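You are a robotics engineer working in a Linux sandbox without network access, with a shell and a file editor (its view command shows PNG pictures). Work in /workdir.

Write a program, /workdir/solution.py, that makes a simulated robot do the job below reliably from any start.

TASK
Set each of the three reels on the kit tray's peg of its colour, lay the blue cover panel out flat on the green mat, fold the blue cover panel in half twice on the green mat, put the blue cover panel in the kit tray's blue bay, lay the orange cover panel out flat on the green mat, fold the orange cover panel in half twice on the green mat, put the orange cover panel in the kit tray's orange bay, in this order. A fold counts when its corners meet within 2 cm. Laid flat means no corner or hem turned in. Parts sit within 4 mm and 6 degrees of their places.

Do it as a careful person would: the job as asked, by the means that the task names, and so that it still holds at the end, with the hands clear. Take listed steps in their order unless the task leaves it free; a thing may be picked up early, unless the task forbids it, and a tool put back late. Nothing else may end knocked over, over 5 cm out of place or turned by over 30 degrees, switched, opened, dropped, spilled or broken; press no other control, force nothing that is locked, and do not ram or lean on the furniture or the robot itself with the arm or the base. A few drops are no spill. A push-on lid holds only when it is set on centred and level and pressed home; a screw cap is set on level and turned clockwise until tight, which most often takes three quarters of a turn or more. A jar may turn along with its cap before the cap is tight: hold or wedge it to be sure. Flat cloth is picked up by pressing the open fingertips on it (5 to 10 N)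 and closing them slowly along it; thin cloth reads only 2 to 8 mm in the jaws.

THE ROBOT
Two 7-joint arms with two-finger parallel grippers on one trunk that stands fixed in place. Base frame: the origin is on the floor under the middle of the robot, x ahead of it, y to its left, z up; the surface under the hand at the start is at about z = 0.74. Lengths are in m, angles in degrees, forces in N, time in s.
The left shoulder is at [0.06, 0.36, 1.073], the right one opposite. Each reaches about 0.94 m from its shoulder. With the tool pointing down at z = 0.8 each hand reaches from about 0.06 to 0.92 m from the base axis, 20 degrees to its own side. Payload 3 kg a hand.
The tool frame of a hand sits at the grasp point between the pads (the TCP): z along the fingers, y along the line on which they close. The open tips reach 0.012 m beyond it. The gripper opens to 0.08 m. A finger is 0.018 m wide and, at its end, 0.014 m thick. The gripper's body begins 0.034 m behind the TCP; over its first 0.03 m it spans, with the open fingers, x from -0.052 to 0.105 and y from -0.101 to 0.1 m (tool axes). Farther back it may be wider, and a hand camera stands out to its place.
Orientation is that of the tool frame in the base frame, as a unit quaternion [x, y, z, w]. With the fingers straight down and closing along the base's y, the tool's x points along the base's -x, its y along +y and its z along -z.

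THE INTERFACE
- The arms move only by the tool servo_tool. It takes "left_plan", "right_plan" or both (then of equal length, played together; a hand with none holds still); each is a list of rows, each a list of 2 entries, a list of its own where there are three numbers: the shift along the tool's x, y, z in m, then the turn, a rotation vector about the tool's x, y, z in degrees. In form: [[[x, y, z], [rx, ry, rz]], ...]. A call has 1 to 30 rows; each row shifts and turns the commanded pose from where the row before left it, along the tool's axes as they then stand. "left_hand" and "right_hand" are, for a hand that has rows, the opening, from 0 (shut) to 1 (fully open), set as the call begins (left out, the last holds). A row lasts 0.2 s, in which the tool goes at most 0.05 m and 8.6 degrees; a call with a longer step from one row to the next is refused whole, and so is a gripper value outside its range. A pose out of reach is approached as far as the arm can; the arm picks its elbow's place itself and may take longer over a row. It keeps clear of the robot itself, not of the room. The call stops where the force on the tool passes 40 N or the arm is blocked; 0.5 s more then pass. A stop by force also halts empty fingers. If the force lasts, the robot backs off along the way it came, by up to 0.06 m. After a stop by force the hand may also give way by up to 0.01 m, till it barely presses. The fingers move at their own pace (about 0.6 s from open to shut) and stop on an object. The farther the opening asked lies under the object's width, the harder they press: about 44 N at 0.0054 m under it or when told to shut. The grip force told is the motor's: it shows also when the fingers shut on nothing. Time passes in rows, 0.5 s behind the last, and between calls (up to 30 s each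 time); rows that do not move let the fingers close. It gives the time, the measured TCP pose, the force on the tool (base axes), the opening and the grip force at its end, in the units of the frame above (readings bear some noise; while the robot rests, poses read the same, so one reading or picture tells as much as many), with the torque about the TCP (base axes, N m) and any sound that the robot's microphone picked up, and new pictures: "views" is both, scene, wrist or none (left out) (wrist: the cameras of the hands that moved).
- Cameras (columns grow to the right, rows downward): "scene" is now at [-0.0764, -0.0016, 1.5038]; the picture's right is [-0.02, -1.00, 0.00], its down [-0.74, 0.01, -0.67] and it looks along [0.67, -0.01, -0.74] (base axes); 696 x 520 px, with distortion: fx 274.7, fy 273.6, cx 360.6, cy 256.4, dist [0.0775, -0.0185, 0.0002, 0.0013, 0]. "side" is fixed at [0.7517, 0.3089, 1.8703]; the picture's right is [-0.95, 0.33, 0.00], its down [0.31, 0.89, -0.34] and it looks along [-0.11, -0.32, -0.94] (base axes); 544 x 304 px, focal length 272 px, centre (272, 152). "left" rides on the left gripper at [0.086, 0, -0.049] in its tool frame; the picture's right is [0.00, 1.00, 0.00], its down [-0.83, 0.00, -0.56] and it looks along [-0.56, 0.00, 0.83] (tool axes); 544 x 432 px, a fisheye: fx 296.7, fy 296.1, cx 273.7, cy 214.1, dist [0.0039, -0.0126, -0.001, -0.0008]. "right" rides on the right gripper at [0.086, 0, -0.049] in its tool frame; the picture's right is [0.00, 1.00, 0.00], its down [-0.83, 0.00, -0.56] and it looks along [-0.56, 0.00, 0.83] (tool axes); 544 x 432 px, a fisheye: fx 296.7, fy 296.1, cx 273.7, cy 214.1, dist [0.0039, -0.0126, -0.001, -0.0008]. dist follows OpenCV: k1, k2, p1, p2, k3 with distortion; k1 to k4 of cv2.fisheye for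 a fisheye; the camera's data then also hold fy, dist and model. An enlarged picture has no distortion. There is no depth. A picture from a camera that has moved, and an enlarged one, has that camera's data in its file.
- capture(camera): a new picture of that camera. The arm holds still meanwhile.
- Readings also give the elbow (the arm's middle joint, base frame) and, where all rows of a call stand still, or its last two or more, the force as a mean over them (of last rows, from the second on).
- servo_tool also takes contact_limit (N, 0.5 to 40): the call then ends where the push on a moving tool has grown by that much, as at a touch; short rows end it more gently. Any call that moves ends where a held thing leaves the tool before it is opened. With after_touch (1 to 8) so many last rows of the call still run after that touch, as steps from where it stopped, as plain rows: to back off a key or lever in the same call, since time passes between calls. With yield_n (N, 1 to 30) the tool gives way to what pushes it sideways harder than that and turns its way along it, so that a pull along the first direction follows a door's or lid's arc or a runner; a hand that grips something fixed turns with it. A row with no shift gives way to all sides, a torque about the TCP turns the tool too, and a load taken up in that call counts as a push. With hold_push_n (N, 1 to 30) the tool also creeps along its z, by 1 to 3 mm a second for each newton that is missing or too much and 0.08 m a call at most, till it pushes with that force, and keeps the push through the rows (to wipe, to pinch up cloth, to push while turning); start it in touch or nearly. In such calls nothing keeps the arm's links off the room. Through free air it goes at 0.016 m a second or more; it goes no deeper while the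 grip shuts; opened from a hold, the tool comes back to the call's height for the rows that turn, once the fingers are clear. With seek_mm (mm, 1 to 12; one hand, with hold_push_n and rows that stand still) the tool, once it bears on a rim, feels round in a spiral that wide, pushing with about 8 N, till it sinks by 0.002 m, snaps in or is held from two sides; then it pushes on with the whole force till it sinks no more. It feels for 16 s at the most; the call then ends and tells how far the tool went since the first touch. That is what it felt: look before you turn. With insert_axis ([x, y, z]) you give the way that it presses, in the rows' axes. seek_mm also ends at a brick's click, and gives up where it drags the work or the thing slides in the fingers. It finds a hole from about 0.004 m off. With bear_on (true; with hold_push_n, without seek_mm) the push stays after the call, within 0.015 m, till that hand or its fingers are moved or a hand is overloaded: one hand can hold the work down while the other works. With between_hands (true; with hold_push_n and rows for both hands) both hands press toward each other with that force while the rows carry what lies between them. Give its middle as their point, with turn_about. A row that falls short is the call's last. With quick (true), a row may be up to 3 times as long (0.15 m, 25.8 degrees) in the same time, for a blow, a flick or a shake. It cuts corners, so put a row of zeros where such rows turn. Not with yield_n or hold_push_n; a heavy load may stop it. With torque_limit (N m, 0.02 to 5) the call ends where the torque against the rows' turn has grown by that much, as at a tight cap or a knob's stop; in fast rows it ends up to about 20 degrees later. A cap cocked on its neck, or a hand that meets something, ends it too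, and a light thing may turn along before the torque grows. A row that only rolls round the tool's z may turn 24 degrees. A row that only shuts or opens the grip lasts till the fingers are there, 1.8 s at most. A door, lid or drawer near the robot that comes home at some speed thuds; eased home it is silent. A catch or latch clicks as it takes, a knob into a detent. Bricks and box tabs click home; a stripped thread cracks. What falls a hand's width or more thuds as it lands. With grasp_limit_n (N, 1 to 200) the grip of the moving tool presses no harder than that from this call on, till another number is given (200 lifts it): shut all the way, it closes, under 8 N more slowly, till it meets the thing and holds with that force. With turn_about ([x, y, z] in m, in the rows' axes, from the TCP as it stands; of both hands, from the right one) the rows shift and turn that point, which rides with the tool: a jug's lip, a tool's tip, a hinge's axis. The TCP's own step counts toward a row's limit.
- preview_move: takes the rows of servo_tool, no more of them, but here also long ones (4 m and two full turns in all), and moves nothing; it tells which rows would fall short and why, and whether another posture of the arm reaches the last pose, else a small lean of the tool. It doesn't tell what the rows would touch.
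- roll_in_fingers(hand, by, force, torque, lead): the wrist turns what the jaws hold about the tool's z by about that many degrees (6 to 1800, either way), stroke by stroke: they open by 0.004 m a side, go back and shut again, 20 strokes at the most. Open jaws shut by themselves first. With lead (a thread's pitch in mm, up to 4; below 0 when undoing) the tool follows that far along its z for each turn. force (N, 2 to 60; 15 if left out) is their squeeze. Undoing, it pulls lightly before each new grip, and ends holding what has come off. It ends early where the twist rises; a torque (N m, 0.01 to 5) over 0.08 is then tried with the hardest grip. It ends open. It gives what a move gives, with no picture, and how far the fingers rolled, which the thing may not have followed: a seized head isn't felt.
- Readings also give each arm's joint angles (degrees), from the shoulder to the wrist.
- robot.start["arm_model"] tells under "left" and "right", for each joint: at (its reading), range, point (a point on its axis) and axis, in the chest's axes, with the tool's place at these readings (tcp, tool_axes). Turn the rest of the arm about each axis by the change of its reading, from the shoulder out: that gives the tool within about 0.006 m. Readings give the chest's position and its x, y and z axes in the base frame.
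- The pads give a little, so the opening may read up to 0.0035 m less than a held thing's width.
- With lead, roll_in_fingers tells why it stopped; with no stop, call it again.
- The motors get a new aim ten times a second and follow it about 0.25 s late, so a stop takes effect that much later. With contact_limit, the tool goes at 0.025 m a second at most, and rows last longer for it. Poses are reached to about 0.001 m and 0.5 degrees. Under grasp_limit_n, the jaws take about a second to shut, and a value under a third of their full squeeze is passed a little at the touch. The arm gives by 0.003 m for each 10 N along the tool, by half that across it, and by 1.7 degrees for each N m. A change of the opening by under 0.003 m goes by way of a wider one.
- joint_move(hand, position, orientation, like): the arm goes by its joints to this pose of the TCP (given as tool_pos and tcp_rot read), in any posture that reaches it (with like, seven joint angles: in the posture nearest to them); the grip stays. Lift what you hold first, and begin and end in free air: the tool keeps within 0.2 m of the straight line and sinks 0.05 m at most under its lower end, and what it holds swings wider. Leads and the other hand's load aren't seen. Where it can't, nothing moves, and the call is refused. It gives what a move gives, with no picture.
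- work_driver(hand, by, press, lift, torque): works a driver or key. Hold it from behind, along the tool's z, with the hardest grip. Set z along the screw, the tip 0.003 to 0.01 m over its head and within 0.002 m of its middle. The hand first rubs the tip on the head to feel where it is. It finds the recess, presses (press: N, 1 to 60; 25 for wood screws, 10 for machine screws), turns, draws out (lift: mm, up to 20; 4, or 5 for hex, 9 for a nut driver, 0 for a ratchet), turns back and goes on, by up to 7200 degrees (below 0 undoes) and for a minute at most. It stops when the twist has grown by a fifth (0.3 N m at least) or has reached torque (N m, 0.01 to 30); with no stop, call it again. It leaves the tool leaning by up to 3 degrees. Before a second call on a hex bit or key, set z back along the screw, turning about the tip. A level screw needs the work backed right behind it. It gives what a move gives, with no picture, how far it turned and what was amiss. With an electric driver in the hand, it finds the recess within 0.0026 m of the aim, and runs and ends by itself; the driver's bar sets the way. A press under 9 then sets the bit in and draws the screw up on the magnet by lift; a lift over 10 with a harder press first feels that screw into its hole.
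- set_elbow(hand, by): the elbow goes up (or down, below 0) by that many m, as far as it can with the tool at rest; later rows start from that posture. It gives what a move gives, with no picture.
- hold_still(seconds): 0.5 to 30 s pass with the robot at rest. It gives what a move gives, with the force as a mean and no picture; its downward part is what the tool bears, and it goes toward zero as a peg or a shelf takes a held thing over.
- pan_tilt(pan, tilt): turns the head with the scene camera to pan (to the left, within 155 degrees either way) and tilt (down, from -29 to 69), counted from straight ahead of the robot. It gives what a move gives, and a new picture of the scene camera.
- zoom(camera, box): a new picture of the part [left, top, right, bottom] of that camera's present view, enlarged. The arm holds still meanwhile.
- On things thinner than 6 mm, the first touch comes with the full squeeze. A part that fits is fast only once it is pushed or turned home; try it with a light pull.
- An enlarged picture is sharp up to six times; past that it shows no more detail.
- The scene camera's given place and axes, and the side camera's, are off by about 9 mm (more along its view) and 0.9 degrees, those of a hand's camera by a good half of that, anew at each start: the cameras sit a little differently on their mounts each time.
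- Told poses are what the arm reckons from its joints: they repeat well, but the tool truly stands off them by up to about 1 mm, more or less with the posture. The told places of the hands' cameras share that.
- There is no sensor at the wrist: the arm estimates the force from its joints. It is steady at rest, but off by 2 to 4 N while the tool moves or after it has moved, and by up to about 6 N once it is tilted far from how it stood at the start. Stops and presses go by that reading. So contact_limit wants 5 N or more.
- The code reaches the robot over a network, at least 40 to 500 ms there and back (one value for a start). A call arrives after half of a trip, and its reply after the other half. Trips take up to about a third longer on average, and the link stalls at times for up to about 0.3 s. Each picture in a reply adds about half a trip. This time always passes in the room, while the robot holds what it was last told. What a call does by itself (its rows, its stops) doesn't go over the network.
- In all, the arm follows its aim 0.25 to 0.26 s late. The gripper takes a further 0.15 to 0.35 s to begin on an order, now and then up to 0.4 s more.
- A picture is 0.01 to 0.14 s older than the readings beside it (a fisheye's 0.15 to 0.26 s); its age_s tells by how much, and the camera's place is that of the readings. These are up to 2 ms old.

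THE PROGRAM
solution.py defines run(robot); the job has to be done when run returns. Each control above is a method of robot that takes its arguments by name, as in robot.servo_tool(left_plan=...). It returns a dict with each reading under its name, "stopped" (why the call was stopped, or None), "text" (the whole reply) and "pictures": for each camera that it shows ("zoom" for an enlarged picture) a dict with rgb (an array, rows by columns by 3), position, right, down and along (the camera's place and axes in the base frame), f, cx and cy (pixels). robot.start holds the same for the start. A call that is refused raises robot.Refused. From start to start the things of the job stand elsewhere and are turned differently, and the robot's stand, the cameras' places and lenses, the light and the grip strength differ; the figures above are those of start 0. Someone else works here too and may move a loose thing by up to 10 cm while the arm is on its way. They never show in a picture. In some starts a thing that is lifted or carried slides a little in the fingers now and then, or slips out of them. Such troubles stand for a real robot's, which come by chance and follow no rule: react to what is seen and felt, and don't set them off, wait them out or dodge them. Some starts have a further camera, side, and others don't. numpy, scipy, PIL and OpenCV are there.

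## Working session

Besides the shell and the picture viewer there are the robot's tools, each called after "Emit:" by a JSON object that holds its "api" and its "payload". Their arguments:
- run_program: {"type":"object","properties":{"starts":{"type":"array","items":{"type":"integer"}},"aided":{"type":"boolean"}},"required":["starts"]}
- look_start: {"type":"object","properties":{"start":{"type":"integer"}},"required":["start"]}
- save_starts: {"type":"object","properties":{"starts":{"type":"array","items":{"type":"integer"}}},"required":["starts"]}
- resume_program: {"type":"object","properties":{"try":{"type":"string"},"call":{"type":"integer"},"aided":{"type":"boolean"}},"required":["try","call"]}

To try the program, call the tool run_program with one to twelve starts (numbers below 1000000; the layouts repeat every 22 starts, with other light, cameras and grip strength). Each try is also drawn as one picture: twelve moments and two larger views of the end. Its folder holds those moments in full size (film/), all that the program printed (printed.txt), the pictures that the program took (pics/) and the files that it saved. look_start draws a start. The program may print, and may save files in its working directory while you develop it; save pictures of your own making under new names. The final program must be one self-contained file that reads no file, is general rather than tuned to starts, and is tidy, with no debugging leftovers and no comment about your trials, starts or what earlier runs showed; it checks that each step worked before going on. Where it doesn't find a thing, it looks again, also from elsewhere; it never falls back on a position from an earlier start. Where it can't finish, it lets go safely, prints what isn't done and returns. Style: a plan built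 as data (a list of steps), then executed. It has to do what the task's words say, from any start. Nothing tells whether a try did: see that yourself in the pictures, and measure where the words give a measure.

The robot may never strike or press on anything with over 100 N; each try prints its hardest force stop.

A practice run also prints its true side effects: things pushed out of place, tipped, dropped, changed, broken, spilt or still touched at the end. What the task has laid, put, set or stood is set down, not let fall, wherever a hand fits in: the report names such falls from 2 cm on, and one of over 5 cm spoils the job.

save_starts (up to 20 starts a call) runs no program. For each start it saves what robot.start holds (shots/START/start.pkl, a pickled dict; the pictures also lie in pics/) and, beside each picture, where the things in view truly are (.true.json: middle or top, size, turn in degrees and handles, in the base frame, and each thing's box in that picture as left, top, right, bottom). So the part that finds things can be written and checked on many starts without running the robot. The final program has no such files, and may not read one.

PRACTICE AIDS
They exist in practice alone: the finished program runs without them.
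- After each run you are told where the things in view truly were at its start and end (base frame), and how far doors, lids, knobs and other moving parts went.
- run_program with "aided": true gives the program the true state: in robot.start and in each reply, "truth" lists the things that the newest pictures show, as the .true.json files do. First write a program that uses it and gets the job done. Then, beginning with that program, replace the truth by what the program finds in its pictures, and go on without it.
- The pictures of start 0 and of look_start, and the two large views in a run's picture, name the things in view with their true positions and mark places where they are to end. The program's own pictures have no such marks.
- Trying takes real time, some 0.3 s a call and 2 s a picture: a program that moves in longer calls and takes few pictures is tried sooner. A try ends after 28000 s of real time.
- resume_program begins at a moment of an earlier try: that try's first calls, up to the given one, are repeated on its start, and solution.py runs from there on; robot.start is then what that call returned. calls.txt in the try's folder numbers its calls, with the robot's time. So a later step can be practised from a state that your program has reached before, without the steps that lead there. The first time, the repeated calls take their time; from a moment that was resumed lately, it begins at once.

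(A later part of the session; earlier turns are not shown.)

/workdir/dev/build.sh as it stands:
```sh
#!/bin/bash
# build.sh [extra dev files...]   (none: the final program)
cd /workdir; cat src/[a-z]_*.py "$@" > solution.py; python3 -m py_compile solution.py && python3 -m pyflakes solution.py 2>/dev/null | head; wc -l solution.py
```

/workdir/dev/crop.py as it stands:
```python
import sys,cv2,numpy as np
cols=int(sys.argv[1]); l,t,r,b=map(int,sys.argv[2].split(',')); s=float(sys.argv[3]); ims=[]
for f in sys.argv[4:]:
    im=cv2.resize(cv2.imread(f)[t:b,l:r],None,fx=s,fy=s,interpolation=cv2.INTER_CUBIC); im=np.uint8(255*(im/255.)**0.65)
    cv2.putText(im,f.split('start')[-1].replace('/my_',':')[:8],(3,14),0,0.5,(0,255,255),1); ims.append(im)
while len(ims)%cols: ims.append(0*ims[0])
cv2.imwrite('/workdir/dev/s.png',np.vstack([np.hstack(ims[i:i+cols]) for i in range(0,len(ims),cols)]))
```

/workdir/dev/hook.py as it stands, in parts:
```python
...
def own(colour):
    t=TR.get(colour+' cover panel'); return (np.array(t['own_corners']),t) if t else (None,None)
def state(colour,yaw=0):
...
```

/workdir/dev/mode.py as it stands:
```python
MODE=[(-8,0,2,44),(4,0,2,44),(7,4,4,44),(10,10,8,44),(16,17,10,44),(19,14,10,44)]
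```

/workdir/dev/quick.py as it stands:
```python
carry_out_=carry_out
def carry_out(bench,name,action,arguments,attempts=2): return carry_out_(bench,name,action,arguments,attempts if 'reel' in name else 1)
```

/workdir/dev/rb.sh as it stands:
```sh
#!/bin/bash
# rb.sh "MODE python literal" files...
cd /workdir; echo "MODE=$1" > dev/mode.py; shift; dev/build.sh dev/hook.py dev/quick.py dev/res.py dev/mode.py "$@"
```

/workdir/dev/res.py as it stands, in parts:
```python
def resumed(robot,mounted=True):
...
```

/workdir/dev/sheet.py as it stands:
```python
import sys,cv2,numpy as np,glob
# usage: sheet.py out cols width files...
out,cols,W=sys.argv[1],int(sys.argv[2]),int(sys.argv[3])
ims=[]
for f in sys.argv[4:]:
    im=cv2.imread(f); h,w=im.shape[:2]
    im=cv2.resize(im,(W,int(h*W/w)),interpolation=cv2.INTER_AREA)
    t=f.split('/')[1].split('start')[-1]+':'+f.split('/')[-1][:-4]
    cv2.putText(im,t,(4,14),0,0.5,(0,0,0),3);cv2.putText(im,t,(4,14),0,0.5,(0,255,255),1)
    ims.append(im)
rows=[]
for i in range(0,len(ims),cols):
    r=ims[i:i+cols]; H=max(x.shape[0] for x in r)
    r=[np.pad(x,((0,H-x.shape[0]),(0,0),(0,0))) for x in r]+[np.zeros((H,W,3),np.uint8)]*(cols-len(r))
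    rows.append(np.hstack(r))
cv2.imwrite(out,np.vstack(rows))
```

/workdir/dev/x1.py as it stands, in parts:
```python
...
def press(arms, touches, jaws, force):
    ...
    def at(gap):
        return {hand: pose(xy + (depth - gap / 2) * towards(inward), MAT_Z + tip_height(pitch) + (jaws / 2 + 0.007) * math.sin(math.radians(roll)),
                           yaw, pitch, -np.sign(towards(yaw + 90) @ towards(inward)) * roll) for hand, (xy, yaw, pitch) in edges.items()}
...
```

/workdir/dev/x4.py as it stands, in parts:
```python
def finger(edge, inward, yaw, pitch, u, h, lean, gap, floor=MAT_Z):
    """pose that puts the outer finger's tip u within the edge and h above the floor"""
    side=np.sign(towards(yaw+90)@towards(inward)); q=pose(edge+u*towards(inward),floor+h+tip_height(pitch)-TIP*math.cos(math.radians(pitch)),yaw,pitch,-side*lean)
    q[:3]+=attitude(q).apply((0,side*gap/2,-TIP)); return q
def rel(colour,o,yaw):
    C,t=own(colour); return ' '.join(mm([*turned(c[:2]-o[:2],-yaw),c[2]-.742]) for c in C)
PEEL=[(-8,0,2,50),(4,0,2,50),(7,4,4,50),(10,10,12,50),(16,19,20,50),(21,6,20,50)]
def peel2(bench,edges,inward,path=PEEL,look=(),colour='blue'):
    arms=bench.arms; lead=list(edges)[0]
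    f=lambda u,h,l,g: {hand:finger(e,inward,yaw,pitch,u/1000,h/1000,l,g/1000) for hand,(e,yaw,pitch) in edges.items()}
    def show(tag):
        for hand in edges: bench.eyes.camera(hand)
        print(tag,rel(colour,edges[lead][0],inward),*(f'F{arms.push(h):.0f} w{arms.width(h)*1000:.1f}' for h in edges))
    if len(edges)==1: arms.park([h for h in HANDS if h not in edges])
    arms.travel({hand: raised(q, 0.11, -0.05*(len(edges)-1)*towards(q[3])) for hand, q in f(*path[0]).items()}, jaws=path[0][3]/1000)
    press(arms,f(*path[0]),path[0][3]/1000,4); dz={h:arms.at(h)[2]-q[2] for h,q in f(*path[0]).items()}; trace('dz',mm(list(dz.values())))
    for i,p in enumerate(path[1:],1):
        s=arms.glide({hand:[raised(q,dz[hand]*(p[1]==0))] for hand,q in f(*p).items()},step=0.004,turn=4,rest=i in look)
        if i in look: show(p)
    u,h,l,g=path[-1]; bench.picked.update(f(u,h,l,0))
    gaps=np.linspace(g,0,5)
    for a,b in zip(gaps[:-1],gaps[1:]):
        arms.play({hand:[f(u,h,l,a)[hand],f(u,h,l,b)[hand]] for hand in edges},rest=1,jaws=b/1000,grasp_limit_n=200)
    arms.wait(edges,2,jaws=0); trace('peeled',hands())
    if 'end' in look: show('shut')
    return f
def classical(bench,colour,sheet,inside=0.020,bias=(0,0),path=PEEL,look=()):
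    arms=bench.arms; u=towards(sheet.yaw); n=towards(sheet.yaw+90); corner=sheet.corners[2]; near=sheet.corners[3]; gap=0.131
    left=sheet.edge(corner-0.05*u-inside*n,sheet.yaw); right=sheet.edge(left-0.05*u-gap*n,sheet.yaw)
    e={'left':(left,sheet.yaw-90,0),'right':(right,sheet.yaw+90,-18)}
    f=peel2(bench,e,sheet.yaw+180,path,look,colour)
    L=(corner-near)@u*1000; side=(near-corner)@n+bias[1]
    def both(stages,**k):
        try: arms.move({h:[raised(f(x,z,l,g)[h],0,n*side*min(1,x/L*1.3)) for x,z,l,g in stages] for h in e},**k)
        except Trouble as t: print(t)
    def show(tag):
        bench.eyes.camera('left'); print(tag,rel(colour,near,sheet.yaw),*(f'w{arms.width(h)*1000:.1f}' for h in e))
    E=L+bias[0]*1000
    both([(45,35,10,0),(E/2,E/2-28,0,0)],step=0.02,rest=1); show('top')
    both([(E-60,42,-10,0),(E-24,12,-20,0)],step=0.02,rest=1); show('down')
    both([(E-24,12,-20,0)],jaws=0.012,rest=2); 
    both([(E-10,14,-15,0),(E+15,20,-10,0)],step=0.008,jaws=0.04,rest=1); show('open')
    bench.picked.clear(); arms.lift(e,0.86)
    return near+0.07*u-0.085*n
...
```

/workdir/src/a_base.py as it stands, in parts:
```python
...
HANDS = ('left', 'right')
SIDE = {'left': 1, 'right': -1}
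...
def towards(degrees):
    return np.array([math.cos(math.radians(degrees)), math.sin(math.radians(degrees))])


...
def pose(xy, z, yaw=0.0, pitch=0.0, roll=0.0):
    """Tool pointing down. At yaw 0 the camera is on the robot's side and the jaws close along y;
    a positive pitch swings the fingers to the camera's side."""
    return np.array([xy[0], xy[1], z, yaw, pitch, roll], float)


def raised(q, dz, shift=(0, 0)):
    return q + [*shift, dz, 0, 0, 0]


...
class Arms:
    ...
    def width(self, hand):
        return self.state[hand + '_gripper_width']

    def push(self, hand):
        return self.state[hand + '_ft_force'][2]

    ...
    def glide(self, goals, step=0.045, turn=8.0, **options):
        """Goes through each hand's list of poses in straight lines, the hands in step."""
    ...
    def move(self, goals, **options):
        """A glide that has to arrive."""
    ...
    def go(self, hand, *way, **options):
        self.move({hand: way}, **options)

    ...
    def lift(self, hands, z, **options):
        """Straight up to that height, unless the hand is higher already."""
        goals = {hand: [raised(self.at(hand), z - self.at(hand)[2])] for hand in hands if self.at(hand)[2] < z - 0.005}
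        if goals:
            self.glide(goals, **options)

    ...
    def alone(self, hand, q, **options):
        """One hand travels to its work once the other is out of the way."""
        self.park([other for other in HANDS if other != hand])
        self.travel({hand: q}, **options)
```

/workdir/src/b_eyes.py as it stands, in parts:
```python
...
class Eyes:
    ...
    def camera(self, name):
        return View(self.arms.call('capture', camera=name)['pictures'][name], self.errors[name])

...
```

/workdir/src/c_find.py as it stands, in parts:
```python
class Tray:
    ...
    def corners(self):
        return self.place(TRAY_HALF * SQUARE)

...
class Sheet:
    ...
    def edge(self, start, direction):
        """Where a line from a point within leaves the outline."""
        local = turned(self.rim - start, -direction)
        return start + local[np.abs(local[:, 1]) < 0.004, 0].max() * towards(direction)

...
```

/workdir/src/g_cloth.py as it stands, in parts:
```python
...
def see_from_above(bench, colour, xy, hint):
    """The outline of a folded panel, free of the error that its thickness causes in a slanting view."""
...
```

Emit:
{"api": "resume_program", "payload": {"try": "047_start62", "call": 112, "aided": true}}

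```text
start 62: the program crashed; ended at 200 s after 32 calls; force stops 0; side effects: none; picture: runs/053_start62/film.png
truly, at the start (base frame, m): kit tray middle [0.573, -0.461, 0.775], turned 93.0 degrees; orange thread reel middle [0.721, -0.237, 0.765], turned -95.0 degrees; blue thread reel middle [0.789, -0.08, 0.765], turned 156.0 degrees; elastic reel middle [0.707, -0.064, 0.757], turned -94.0 degrees; blue cover panel middle [0.401, 0.231, 0.738], its own corners [[0.272, 0.398, 0.693], [0.281, 0.058, 0.713], [0.547, 0.068, 0.742], [0.524, 0.409, 0.741]], 98% lying open; green mat top [0.49, -0.085, 0.742], turned -90.0 degrees; kit tray's blue bay top [0.688, -0.454, 0.744], turned 93.0 degrees; orange cover panel middle [0.664, 0.266, 0.741], its own corners [[0.789, 0.074, 0.74], [0.827, 0.413, 0.74], [0.548, 0.452, 0.741], [0.51, 0.113, 0.743]], 100% lying open; kit tray's orange bay top [0.458, -0.467, 0.744], turned 93.0 degrees
truly, at the end (base frame, m): kit tray middle [0.573, -0.461, 0.775], turned 93.0 degrees; orange thread reel middle [0.568, -0.383, 0.791], turned -102.0 degrees; blue thread reel middle [0.577, -0.539, 0.791], turned 153.0 degrees; elastic reel middle [0.573, -0.462, 0.783], turned 10.0 degrees; blue cover panel middle [0.42, -0.069, 0.746], its own corners [[0.328, 0.014, 0.742], [0.348, 0.008, 0.742], [0.372, 0.01, 0.744], [0.357, 0.01, 0.744]], 30% lying open; green mat top [0.49, -0.085, 0.742], turned -90.0 degrees; kit tray's blue bay top [0.689, -0.454, 0.744], turned 93.0 degrees; orange cover panel middle [0.766, 0.299, 0.74], its own corners [[0.918, 0.127, 0.74], [0.905, 0.468, 0.74], [0.623, 0.464, 0.741], [0.636, 0.125, 0.74]], 100% lying open; kit tray's orange bay top [0.458, -0.468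, 0.744], turned 93.0 degrees
b H near -9,4 far -9,1 ang -0.2 top12
(19, 14, 10, 44) 291,-22,1 282,-19,0 23,-16,15 24,-18,18 F2 w44.1 F-1 w44.1
shut 288,-27,1 282,-19,1 18,-16,14 18,-18,20 F3 w1.5 F-1 w1.5
top -5,3,1 10,-3,0 222,-80,0 147,-3,123 w1.5 w1.5
down -10,3,0 10,-3,1 38,-6,25 25,-4,17 w1.5 w1.5
open -10,3,0 10,-3,0 34,-1,2 19,-1,2 w39.5 w39.5
Traceback (most recent call last):
  File "solution.py", line 1276, in run
    see_from_above(bench,colour,mid,0)
    ~~~~~~~~~~~~~~^^^^^^^^^^^^^^^^^^^^
  File "solution.py", line 1082, in wrapped
    try: r=old(*a,**k)
           ~~~^^^^^^^^
  File "solution.py", line 810, in see_from_above
    sheet = find_sheet(bench.eyes.above('right', xy, 0.28, yaw), colour, xy - 0.24, xy + 0.24, hint, MAT_Z + 0.003)
                       ~~~~~~~~~~~~~~~~^^^^^^^^^^^^^^^^^^^^^^^^
  File "solution.py", line 362, in above
    self.arms.alone(hand, q, jaws=0.08)
    ~~~~~~~~~~~~~~~^^^^^^^^^^^^^^^^^^^^
  File "solution.py", line 210, in alone
    self.travel({hand: q}, **options)
    ~~~~~~~~~~~^^^^^^^^^^^^^^^^^^^^^^
  File "solution.py", line 198, in travel
    self.move({hand: [q, q] for hand, q in goals.items()}, step=0.08, turn=16.0, quick=True, **options)
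    ~~~~~~~~~^^^^^^^^^^^^^^^^^^^^^^^^^^^^^^^^^^^^^^^^^^^^^^^^^^^^^^^^^^^^^^^^^^^^^^^^^^^^^^^^^^^^^^^^^^
  File "solution.py", line 1104, in _move2
    try: _move(self,goals,**k)
         ~~~~~^^^^^^^^^^^^^^^^
  File "solution.py", line 171, in move
    raise Trouble(f'the {hand} hand fell short of {np.round(way[-1], 3)}')
<run_path>.Trouble: the right hand fell short of [ 4.08e-01 -1.70e-02  9.41e-01  9.00e+01  2.50e+01  0.00e+00]
```

```bash
cd /workdir; cat runs/053_start62/trace.txt; rm -f dev/s.png; python3 dev/sheet.py dev/s.png 3 540 runs/053_start62/my_01[4-9]*show*.png runs/053_start62/my_02*show*.png
```

```text
[3 t167 w9] above blue @-2,10 yaw -0.4 size 302,178 area 0.507 | H near -9,4 far -9,1 ang -0.2 top12
[7 t173 w37] press l:126,73,13 y-90 r0.67 F6 w44.1 r:132,-62,15 y90 r0.60 F2 w44.1 Ml 0.24>0.24 F0 2.3 roll 1.62 Mr 0.01>0.06 F0 -0.5 roll -1.94
[7 t173 w37] dz -0,-0
[19 t185 w131] peeled l:122,73,27 y-90 r0.67 F3 w1.5 r:128,-63,27 y90 r0.60 F-1 w1.5
[31 t200 w244] SHORT _move2 r as the arm can: row 1 (row 1: the arm can't take that pose from this posture; short by 0.056 m and 14.0 degrees) right joints allow a turn about the tool's z of: [110.0, -300.0] chest position: [0.0
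[31 t200 w244] MOVE the right hand fell short of [ 4.08e-01 -1.70e-02  9.41e-01  9.00e+01  2.50e+01  0.00e+00] r:-163,-59,119 y93 r0.34 F-0 w79.8 time_s: 200.3 left_tool_pos: [0.5304, 0.2346, 1.1704] left_tcp_rot: [0.573, 0.82, -0.002, -0.002] left_ft_force: [1.0, -0.2, 0.3] left_moment: [0.04, 0.2, -0.33] left_gripper_width: 0.0794 left_grasp_force: 0.0 left_joint angles: [-72.5, 55.8, 116.9, 114.6, -47.6, 96.3, -17.0] left_elbow: [0.2018, 0.567, 1.2819] right_tool_pos: [0.3271, -0.1448, 0.8611] right_tcp_rot: [0.723, -0.67, -0.029, -0.165] right_ft_force: [1 [([-16.9, 4.6, 35.8, 155.4, -121.3, -10.8, 47.2], [0.1619, -0.3398, 1.3831])]
[31 t200 w244] see_from_above TROUBLE the right hand fell short of [ 4.08e-01 -1.70e-02  9.41e-01  9.00e+01  2.50e+01  0.00e+00] r:-163,-59,119 y93 r0.34 F-0 w79.8
```

View /workdir/dev/s.png

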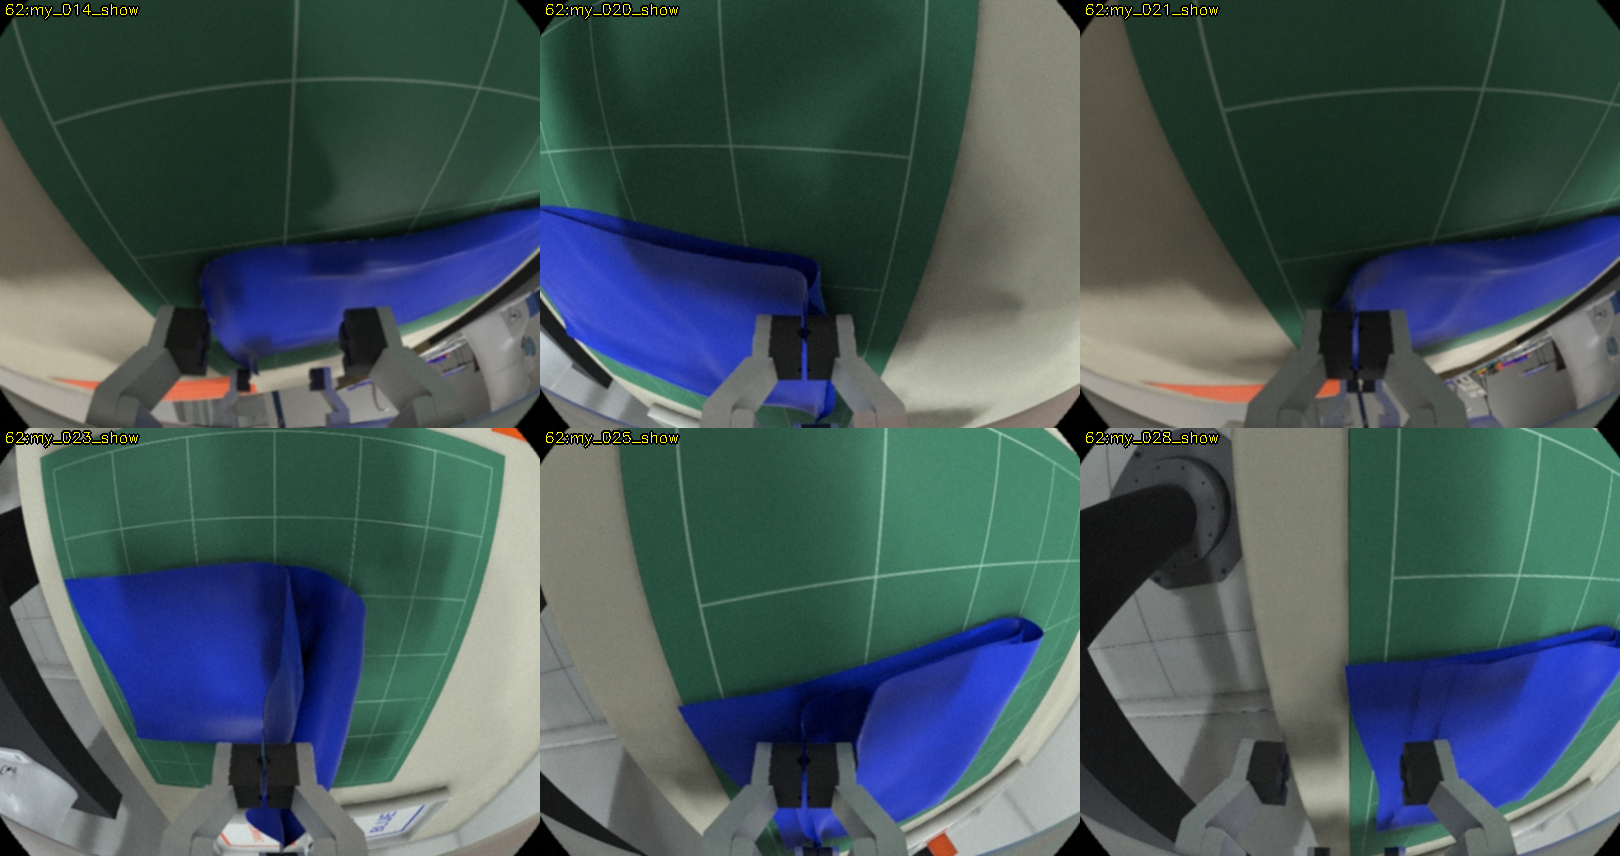

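```bash
cd /workdir
cat > dev/x5.py <<'EOF'


def peel3(bench,hand,edge,inward,yaw,path,tag,looks=2):
    arms=bench.arms; f=lambda u,h,l,v: finger(edge-v/1000*towards(inward+90),inward,yaw,0,u/1000,h/1000,l,0.05)
    arms.alone(hand,raised(f(*path[0]),0.11),jaws=0.05)
    press(arms,{hand:f(*path[0])},0.05,4); dz=arms.at(hand)[2]-f(*path[0])[2]
    for i,p in enumerate(path[1:]):
        look=i>=len(path)-1-looks
        s=arms.glide({hand:[raised(f(*p),dz*(p[1]==0))]},step=0.005,turn=4,rest=look*1)
        if look: bench.eyes.camera(hand); print(tag,p,rel('blue',edge,inward),f'F{arms.push(hand):.0f}',s or '')
def run(robot):
    bench=resumed(robot); arms=bench.arms; colour='blue'
    sheet=see_from_above(bench,colour,bench.mat+(0,0.02),0); u=towards(sheet.yaw); n=towards(sheet.yaw+90)
    e=sheet.corners[2]
    for i,path in enumerate(MODE):
        peel3(bench,'left',e,sheet.yaw+180,sheet.yaw-90,path,'ABCD'[i])
        arms.go('left',raised(arms.at('left'),0.01,0.05*u),step=0.02)
        arms.go('left',pose(arms.at('left'),0.85,-90))
        bench.eyes.camera('left'); print(state(colour))
        C,_=own(colour); e=C[2,:2]+0.001*u
EOF
dev/rb.sh "[[(-8,0,2,-50),(4,0,2,-50),(7,4,4,-50),(13,15,6,-50),(20,9,6,-32),(27,3,6,-14)],[(-8,0,2,-10),(4,0,2,-10),(7,4,4,-10),(13,15,6,-10),(20,9,6,-28),(27,3,6,-46)],[(-8,0,2,-20),(4,0,2,-20),(7,4,4,-20),(13,15,6,-20),(16,12,6,-8),(19,9,6,-28),(22,6,6,-8),(25,3,6,-24)]]" dev/x1.py dev/x4.py dev/x5.py
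```

```text
1296 solution.py
```

Emit:
{"api": "resume_program", "payload": {"try": "047_start62", "call": 112, "aided": true}}

```text
start 62: the program ran to its end; ended at 218 s after 51 calls; force stops 0; side effects: none; picture: runs/054_start62/film.png
truly, at the start (base frame, m): kit tray middle [0.573, -0.461, 0.775], turned 93.0 degrees; orange thread reel middle [0.721, -0.237, 0.765], turned -95.0 degrees; blue thread reel middle [0.789, -0.08, 0.765], turned 156.0 degrees; elastic reel middle [0.707, -0.064, 0.757], turned -94.0 degrees; blue cover panel middle [0.401, 0.231, 0.738], its own corners [[0.272, 0.398, 0.693], [0.281, 0.058, 0.713], [0.547, 0.068, 0.742], [0.524, 0.409, 0.741]], 98% lying open; green mat top [0.49, -0.085, 0.742], turned -90.0 degrees; kit tray's blue bay top [0.688, -0.454, 0.744], turned 93.0 degrees; orange cover panel middle [0.664, 0.266, 0.741], its own corners [[0.789, 0.074, 0.74], [0.827, 0.413, 0.74], [0.548, 0.452, 0.741], [0.51, 0.113, 0.743]], 100% lying open; kit tray's orange bay top [0.458, -0.467, 0.744], turned 93.0 degrees
truly, at the end (base frame, m): kit tray middle [0.573, -0.461, 0.775], turned 93.0 degrees; orange thread reel middle [0.568, -0.383, 0.791], turned -102.0 degrees; blue thread reel middle [0.577, -0.539, 0.791], turned 153.0 degrees; elastic reel middle [0.573, -0.462, 0.783], turned 10.0 degrees; blue cover panel middle [0.487, -0.073, 0.744], its own corners [[0.34, 0.011, 0.743], [0.348, 0.008, 0.742], [0.603, -0.008, 0.766], [0.583, -0.013, 0.766]], 51% lying open; green mat top [0.49, -0.085, 0.742], turned -90.0 degrees; kit tray's blue bay top [0.689, -0.454, 0.744], turned 93.0 degrees; orange cover panel middle [0.766, 0.299, 0.74], its own corners [[0.918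, 0.127, 0.74], [0.905, 0.468, 0.74], [0.623, 0.464, 0.741], [0.636, 0.125, 0.74]], 100% lying open; kit tray's orange bay top [0.458, -0.468, 0.744], turned 93.0 degrees
b H near -9,4 far -9,1 ang -0.2 top12
A (20, 9, 6, -32) 289,-2,1 280,1,0 6,1,11 16,-2,13 F3 
A (27, 3, 6, -14) 289,-2,1 280,1,0 24,-4,3 37,1,10 F2 
H near -9,3 far -6,0 ang 0.2 top12
B (20, 9, 6, -28) 284,-0,1 275,3,0 35,30,16 44,20,19 F1 
B (27, 3, 6, -46) 284,-0,1 275,3,0 45,48,9 53,47,12 F2 
H near -8,3 far -19,-4 ang -2.3 top24
C (22, 6, 6, -8) 280,-12,1 272,-9,0 42,16,12 53,16,7 F1 
C (25, 3, 6, -24) 280,-12,1 272,-9,0 38,25,11 52,23,11 F1 
H near -8,2 far -20,-6 ang -3.6 top24
```

```bash
cd /workdir; rm -f dev/s.png; python3 dev/crop.py 3 200,170,460,432 2 runs/054_start62/my_*peel3*.png
```

```text
(no output)
```

View /workdir/dev/s.png

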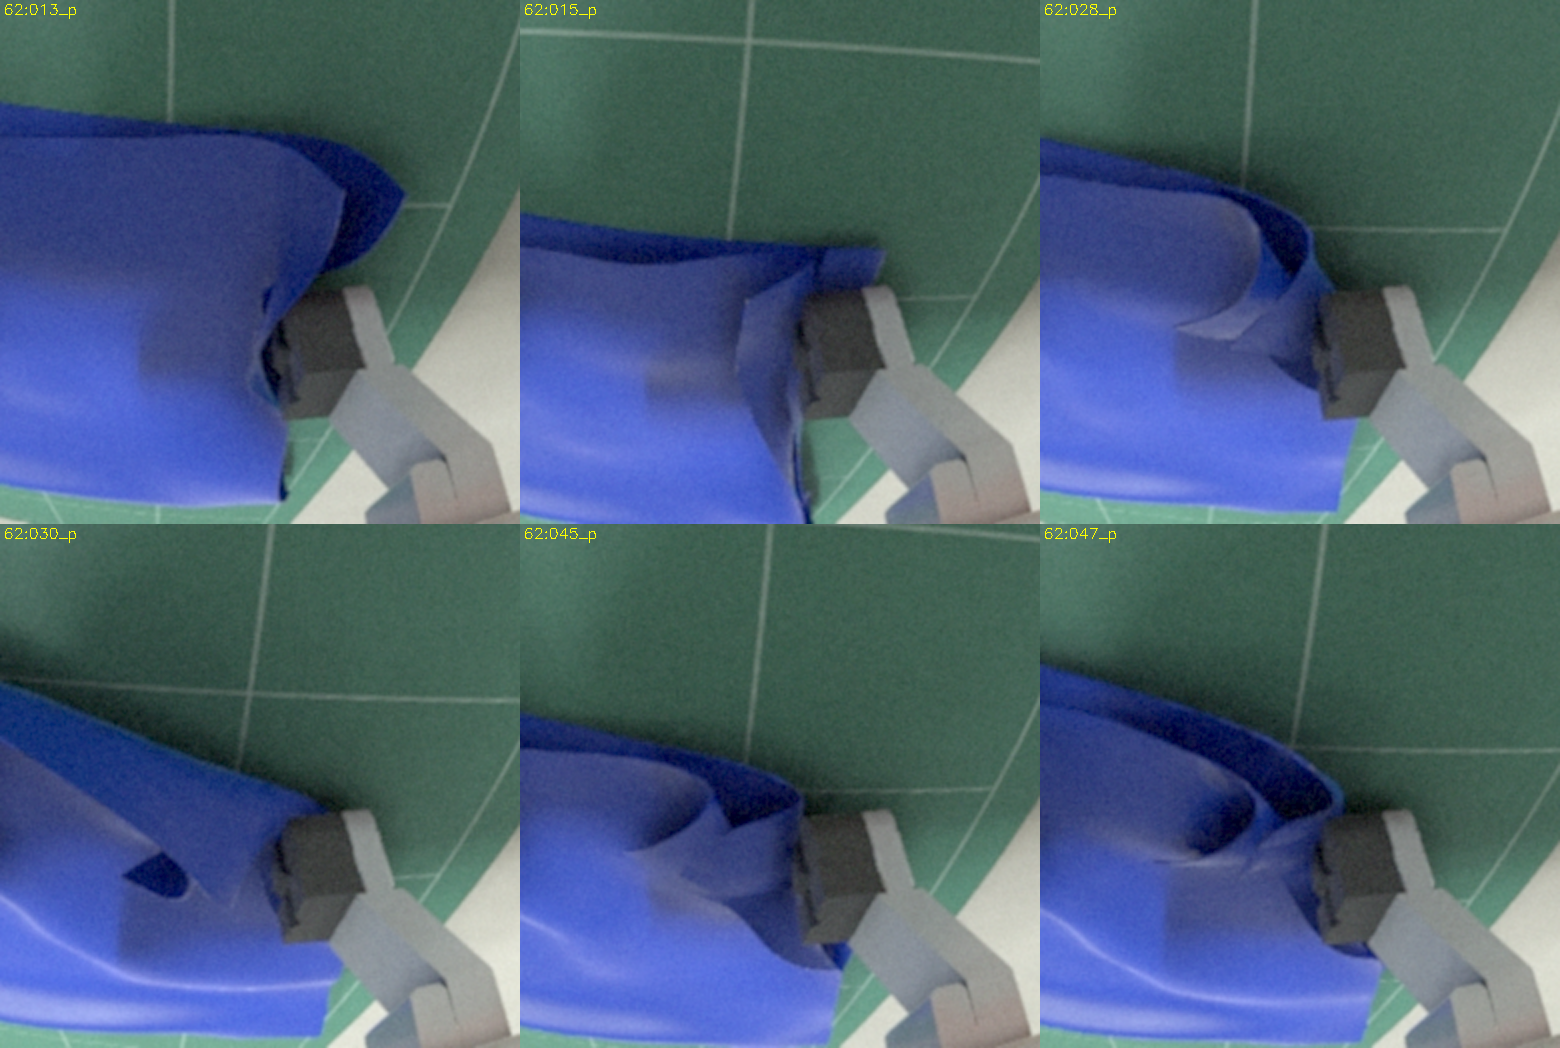

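```bash
cd /workdir
python3 - <<'EOF'
s=open('dev/x4.py').read()
a=s.index("    E=L+bias[0]*1000"); b=s.index("    bench.picked.clear(); arms.lift(e,0.86)")
s=s[:a]+'''    E=L-9+bias[0]*1000
    both([(45,42,8,0),(E/2-3,E/2-5,0,0)],step=0.02,rest=1); show('top')
    both([(E-50,52,0,0),(E-14,14,-8,0),(E-8+over,7,-10,0)],step=0.02,rest=1); show('down')
    if over: both([(E-8,6,-10,0)],step=0.005,rest=1); show('back')
    both([(E-8,6,-10,0)],jaws=0.008,rest=1)
    both([(E-4,12,-5,0),(E+10,25,0,0)],step=0.008,jaws=0.035,rest=1); show('open')
'''+s[b:]
s=s.replace("path=PEEL,look=()):\n    arms=bench.arms; u=towards","path=PEEL,look=(),over=15):\n    arms=bench.arms; u=towards")
s=s.replace("bench.picked.clear(); arms.lift(e,0.86)","bench.picked.clear(); both([(E+10,60,0,0),(E/2,130,0,0)])")
open('dev/x4.py','w').write(s)
EOF
dev/rb.sh "[(-8,0,2,44),(4,0,2,44),(7,4,4,44),(10,10,10,44),(16,17,14,44),(20,5,14,44)]" dev/x1.py dev/x4.py
```

```text
1277 solution.py
```

Emit:
{"api": "resume_program", "payload": {"try": "047_start62", "call": 112, "aided": true}}

```text
start 62: the program ran to its end; ended at 202 s after 35 calls; force stops 0; side effects: none; picture: runs/055_start62/film.png
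truly, at the start (base frame, m): kit tray middle [0.573, -0.461, 0.775], turned 93.0 degrees; orange thread reel middle [0.721, -0.237, 0.765], turned -95.0 degrees; blue thread reel middle [0.789, -0.08, 0.765], turned 156.0 degrees; elastic reel middle [0.707, -0.064, 0.757], turned -94.0 degrees; blue cover panel middle [0.401, 0.231, 0.738], its own corners [[0.272, 0.398, 0.693], [0.281, 0.058, 0.713], [0.547, 0.068, 0.742], [0.524, 0.409, 0.741]], 98% lying open; green mat top [0.49, -0.085, 0.742], turned -90.0 degrees; kit tray's blue bay top [0.688, -0.454, 0.744], turned 93.0 degrees; orange cover panel middle [0.664, 0.266, 0.741], its own corners [[0.789, 0.074, 0.74], [0.827, 0.413, 0.74], [0.548, 0.452, 0.741], [0.51, 0.113, 0.743]], 100% lying open; kit tray's orange bay top [0.458, -0.467, 0.744], turned 93.0 degrees
truly, at the end (base frame, m): kit tray middle [0.573, -0.461, 0.775], turned 93.0 degrees; orange thread reel middle [0.568, -0.383, 0.791], turned -102.0 degrees; blue thread reel middle [0.577, -0.539, 0.791], turned 153.0 degrees; elastic reel middle [0.573, -0.462, 0.783], turned 10.0 degrees; blue cover panel middle [0.411, -0.068, 0.746], its own corners [[0.328, 0.011, 0.742], [0.348, 0.008, 0.742], [0.347, 0.009, 0.745], [0.343, 0.01, 0.743]], 27% lying open; green mat top [0.49, -0.085, 0.742], turned -90.0 degrees; kit tray's blue bay top [0.689, -0.454, 0.744], turned 93.0 degrees; orange cover panel middle [0.766, 0.299, 0.74], its own corners [[0.918, 0.127, 0.74], [0.905, 0.468, 0.74], [0.623, 0.464, 0.741], [0.636, 0.125, 0.74]], 100% lying open; kit tray's orange bay top [0.458, -0.468, 0.744], turned 93.0 degrees
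b H near -9,4 far -9,1 ang -0.2 top12
(20, 5, 14, 44) 292,-22,1 283,-19,0 26,-18,11 30,-16,19 F3 w44.1 F-1 w44.1
shut 288,-26,1 283,-19,1 17,-17,16 17,-16,17 F2 w1.9 F0 w1.9
top -2,3,1 10,-3,0 155,-3,147 154,-4,148 w1.9 w1.5
down -13,2,1 10,-3,0 3,-3,15 2,-4,18 w1.9 w1.5
back -11,-0,1 10,-3,0 18,-3,16 18,-4,18 w1.9 w1.5
open -10,-0,0 10,-3,0 9,-2,3 5,-1,1 w34.6 w35.3
b Q MAX 20 -13,1,0 7,-1,0 6,-1,3 2,1,1 top22
```

```bash
cd /workdir; cat runs/055_start62/trace.txt | cut -c1-400; rm -f dev/s.png; python3 dev/sheet.py dev/s.png 3 540 $(ls runs/055_start62/my_*.png | tail -9)
```

```text
[3 t167 w9] above blue @-2,10 yaw -0.4 size 302,178 area 0.508 | H near -9,4 far -9,1 ang -0.2 top12
[7 t173 w26] press l:127,73,13 y-90 r0.67 F6 w44.1 r:132,-63,15 y89 r0.60 F1 w44.1 Ml 0.19>0.15 F0 2.8 roll 1.94 Mr -0.02>0.05 F0 -0.3 roll -1.98
[7 t173 w26] dz -0,-0
[19 t186 w103] peeled l:124,73,17 y-91 r0.67 F2 w1.9 r:128,-63,19 y90 r0.60 F0 w1.9
[34 t202 w219] above blue @-81,16 yaw 2.1 size 158,180 area 0.267 | Q MAX 20 -13,1,0 7,-1,0 6,-1,3 2,1,1 top22
```

View /workdir/dev/s.png

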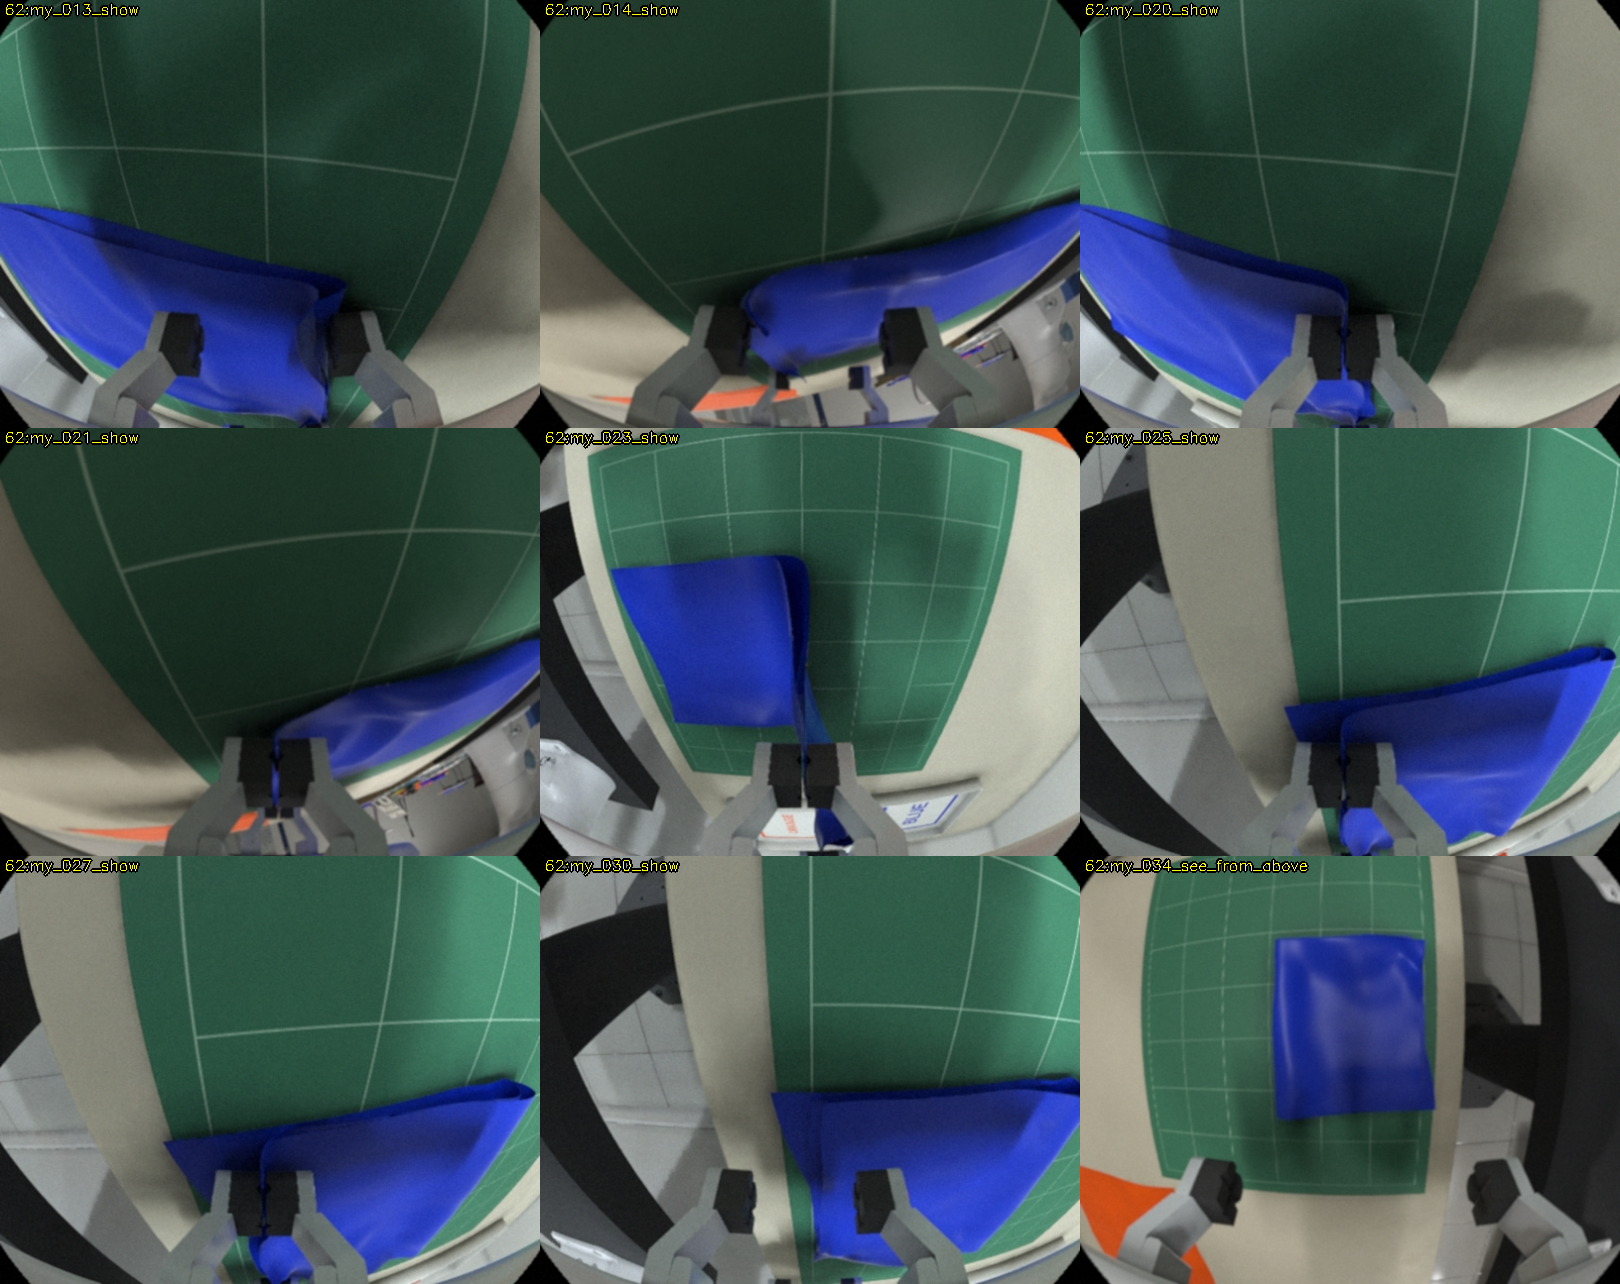

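```bash
cd /workdir
python3 - <<'EOF'
s=open('dev/x4.py').read()
a=s.index("def classical(")
s=s[:a]+'''def classical(bench,colour,sheet,way=0,inside=0.020,bias=(0,0),path=PEEL,look=(),over=0,deep=0,open_side=1):
    """way: 0 grips the far edge, 180 the near one; open_side +1: open edge on the left"""
    arms=bench.arms; u=towards(sheet.yaw+way); n=towards(sheet.yaw+90)*open_side; gap=0.131
    far,near=sheet.corners[[2,3] if open_side>0 else [1,0]]; corner,other=(far,near) if way==0 else (near,far)
    one=sheet.edge(corner-0.05*u-inside*n,sheet.yaw+way); two=sheet.edge(one-0.05*u-gap*n,sheet.yaw+way)
    lead,second=HANDS[::open_side]
    e={lead:(one-deep/1000*u,sheet.yaw-90*SIDE[lead],0),second:(two,sheet.yaw-90*SIDE[second],-18)}
    f=peel2(bench,e,sheet.yaw+way+180,[(path[0][0]-deep,*path[0][1:])]+path[1:],look,colour,{second:deep})
    L=(corner-other)@u*1000-deep; side=(other-corner)@n+bias[1]
    def both(stages,**k):
        try: arms.move({h:[raised(f(x,z,l,g)[h],0,n*side*min(1,x/L*1.3)) for x,z,l,g in stages] for h in e},**k)
        except Trouble as t: print(t)
    def show(tag):
        bench.eyes.camera(lead); say(tag,rel(colour,other,sheet.yaw+way),*(f'w{arms.width(h)*1000:.1f}' for h in e))
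    E=L-9+bias[0]*1000
    both([(45,42,8,0),(E/2-3,E/2-5,0,0)],step=0.02,rest=1); show('top')
    both([(E-50,52,0,0),(E-16,14,-8,0),(E-8+over,7,-10,0)],step=0.02,rest=1); show('down')
    if over: both([(E-8,6,-10,0)],step=0.005,rest=1); show('back')
    both([(E-8,6,-10,0)],jaws=0.008,rest=1)
    both([(E-4,12,-5,0),(E+10,25,0,0)],step=0.008,jaws=0.035,rest=1)
    bench.picked.clear(); both([(E+10,60,0,0),(E/2,130,0,0)])
    return other+0.07*u-0.085*n
say=print
def run(robot):
    bench=resumed(robot); arms=bench.arms; colour='blue'
    sheet=see_from_above(bench,colour,bench.mat+(0,0.02),0)
    mid=classical(bench,colour,sheet,look=(5,'end'),**MODE)
    see_from_above(bench,colour,mid,0)
'''
s=s.replace("PEEL=[(-8,0,2,50),(4,0,2,50),(7,4,4,50),(10,10,12,50),(16,19,20,50),(21,6,20,50)]","PEEL=[(-5,0,2,44),(4,0,2,44),(7,4,4,44),(10,10,8,44),(16,17,10,44),(20,5,10,44)]")
s=s.replace("def peel2(bench,edges,inward,path=PEEL,look=(),colour='blue'):","def peel2(bench,edges,inward,path=PEEL,look=(),colour='blue',ahead={}):")
s=s.replace("finger(e,inward,yaw,pitch,u/1000,h/1000,l,g/1000) for hand,","finger(e,inward,yaw,pitch,(u+ahead.get(hand,0)*(u<0))/1000,h/1000,l,g/1000) for hand,")
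s=s.replace("        print(tag,rel(colour,edges[lead][0],inward)","        say(tag,rel(colour,edges[lead][0],inward)")
open('dev/x4.py','w').write(s)
EOF
dev/rb.sh "dict(way=180,deep=10,bias=(0.009,0))" dev/x1.py dev/x4.py
```

```text
1281 solution.py
```

Emit:
{"api": "resume_program", "payload": {"try": "047_start62", "call": 112, "aided": true}}

```text
start 62: the program crashed; ended at 171 s after 6 calls; force stops 0; side effects: none; picture: runs/056_start62/film.png
truly, at the start (base frame, m): kit tray middle [0.573, -0.461, 0.775], turned 93.0 degrees; orange thread reel middle [0.721, -0.237, 0.765], turned -95.0 degrees; blue thread reel middle [0.789, -0.08, 0.765], turned 156.0 degrees; elastic reel middle [0.707, -0.064, 0.757], turned -94.0 degrees; blue cover panel middle [0.401, 0.231, 0.738], its own corners [[0.272, 0.398, 0.693], [0.281, 0.058, 0.713], [0.547, 0.068, 0.742], [0.524, 0.409, 0.741]], 98% lying open; green mat top [0.49, -0.085, 0.742], turned -90.0 degrees; kit tray's blue bay top [0.688, -0.454, 0.744], turned 93.0 degrees; orange cover panel middle [0.664, 0.266, 0.741], its own corners [[0.789, 0.074, 0.74], [0.827, 0.413, 0.74], [0.548, 0.452, 0.741], [0.51, 0.113, 0.743]], 100% lying open; kit tray's orange bay top [0.458, -0.467, 0.744], turned 93.0 degrees
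truly, at the end (base frame, m): kit tray middle [0.573, -0.461, 0.775], turned 93.0 degrees; orange thread reel middle [0.568, -0.383, 0.791], turned -102.0 degrees; blue thread reel middle [0.577, -0.539, 0.791], turned 153.0 degrees; elastic reel middle [0.573, -0.462, 0.783], turned 10.0 degrees; blue cover panel middle [0.488, -0.073, 0.743], its own corners [[0.339, 0.012, 0.743], [0.348, 0.008, 0.742], [0.63, 0.007, 0.742], [0.621, 0.008, 0.744]], 52% lying open; green mat top [0.49, -0.085, 0.742], turned -90.0 degrees; kit tray's blue bay top [0.689, -0.454, 0.744], turned 93.0 degrees; orange cover panel middle [0.766, 0.299, 0.74], its own corners [[0.918, 0.127, 0.74], [0.905, 0.468, 0.74], [0.623, 0.464, 0.741], [0.636, 0.125, 0.74]], 100% lying open; kit tray's orange bay top [0.458, -0.468, 0.744], turned 93.0 degrees
b H near -9,4 far -9,1 ang -0.2 top12
Traceback (most recent call last):
  File "solution.py", line 1280, in run
    mid=classical(bench,colour,sheet,look=(5,'end'),**MODE)
  File "solution.py", line 1261, in classical
    f=peel2(bench,e,sheet.yaw+way+180,[(path[0][0]-deep,*path[0][1:])]+path[1:],look,colour,{second:deep})
  File "solution.py", line 1243, in peel2
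    press(arms,f(*path[0]),path[0][3]/1000,4); dz={h:arms.at(h)[2]-q[2] for h,q in f(*path[0]).items()}; trace('dz',mm(list(dz.values())))
    ~~~~~^^^^^^^^^^^^^^^^^^^^^^^^^^^^^^^^^^^^
  File "solution.py", line 1126, in press
    arms.move({hand: [raised(q, 0.05), raised(q, 0.02)] for hand, q in touches.items()}, jaws=jaws)
    ~~~~~~~~~^^^^^^^^^^^^^^^^^^^^^^^^^^^^^^^^^^^^^^^^^^^^^^^^^^^^^^^^^^^^^^^^^^^^^^^^^^^^^^^^^^^^^^
  File "solution.py", line 1104, in _move2
    try: _move(self,goals,**k)
         ~~~~~^^^^^^^^^^^^^^^^
  File "solution.py", line 168, in move
    raise Trouble('a move was ' + stopped)
<run_path>.Trouble: a move was stopped in row 3 (left hand): the arm was blocked (arm near the other arm); the commanded pose is now the measured one
```

```bash
cd /workdir; cat runs/056_start62/trace.txt | cut -c1-400; rm -f dev/s.png; python3 dev/sheet.py dev/s.png 4 400 $(ls runs/056_start62/my_*.png | tail -7)
```

```text
[3 t167 w7] above blue @-2,10 yaw -0.4 size 302,178 area 0.507 | H near -9,4 far -9,1 ang -0.2 top12
[5 t171 w14] STOP _move2 row 3 (left hand): the arm was blocked (arm near the other arm); the  l:-134,81,67 y-90 r0.47 F1 w44.1 r:-124,-64,69 y89 r0.37 F-3 w44.1
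[5 t171 w14] MOVE a move was stopped in row 3 (left hand): the arm was blocked (arm near the other arm); the commanded pose is now the measured one l:-134,81,67 y-90 r0.47 F1 w44.1 r:-124,-64,69 y89 r0.37 F-3 w44.1 time_s: 171.1 left_tool_pos: [0.3569, -0.0048, 0.8087] left_tcp_rot: [0.709, 0.705, 0.012, 0.01] left_ft_force: [2.5, 1.2, 1.0] left_moment: [-0.09, 0.37, 0.03] left_gripper_width: 0.04
```

View /workdir/dev/s.png

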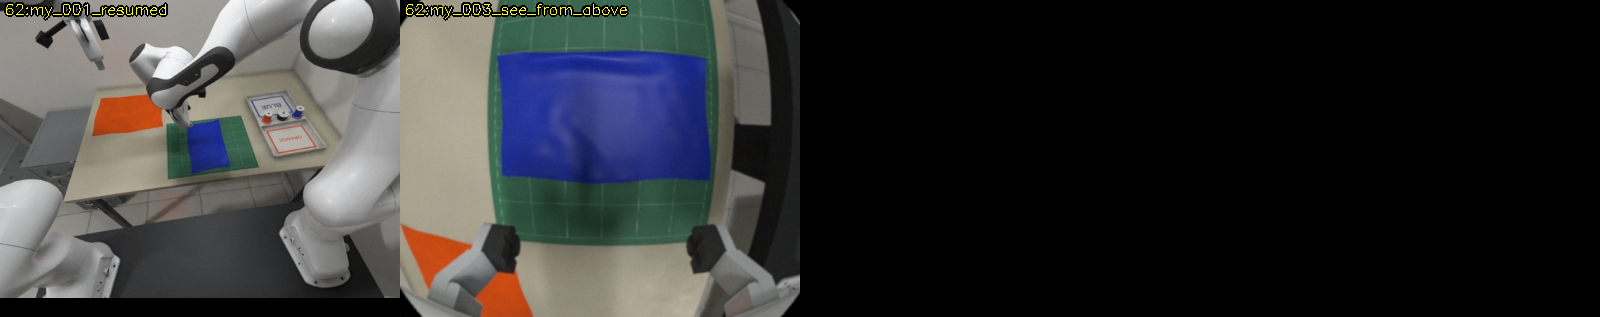

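```bash
cd /workdir; sed -i "s/sheet.yaw-90\*SIDE\[lead\],0),second:(two,sheet.yaw-90\*SIDE\[second\],-18)/sheet.yaw-90*SIDE[lead],-10),second:(two,sheet.yaw-90*SIDE[second],-18)/" dev/x4.py; dev/rb.sh "dict(way=180,deep=10,bias=(0.009,0))" dev/x1.py dev/x4.py
```

```text
1281 solution.py
```

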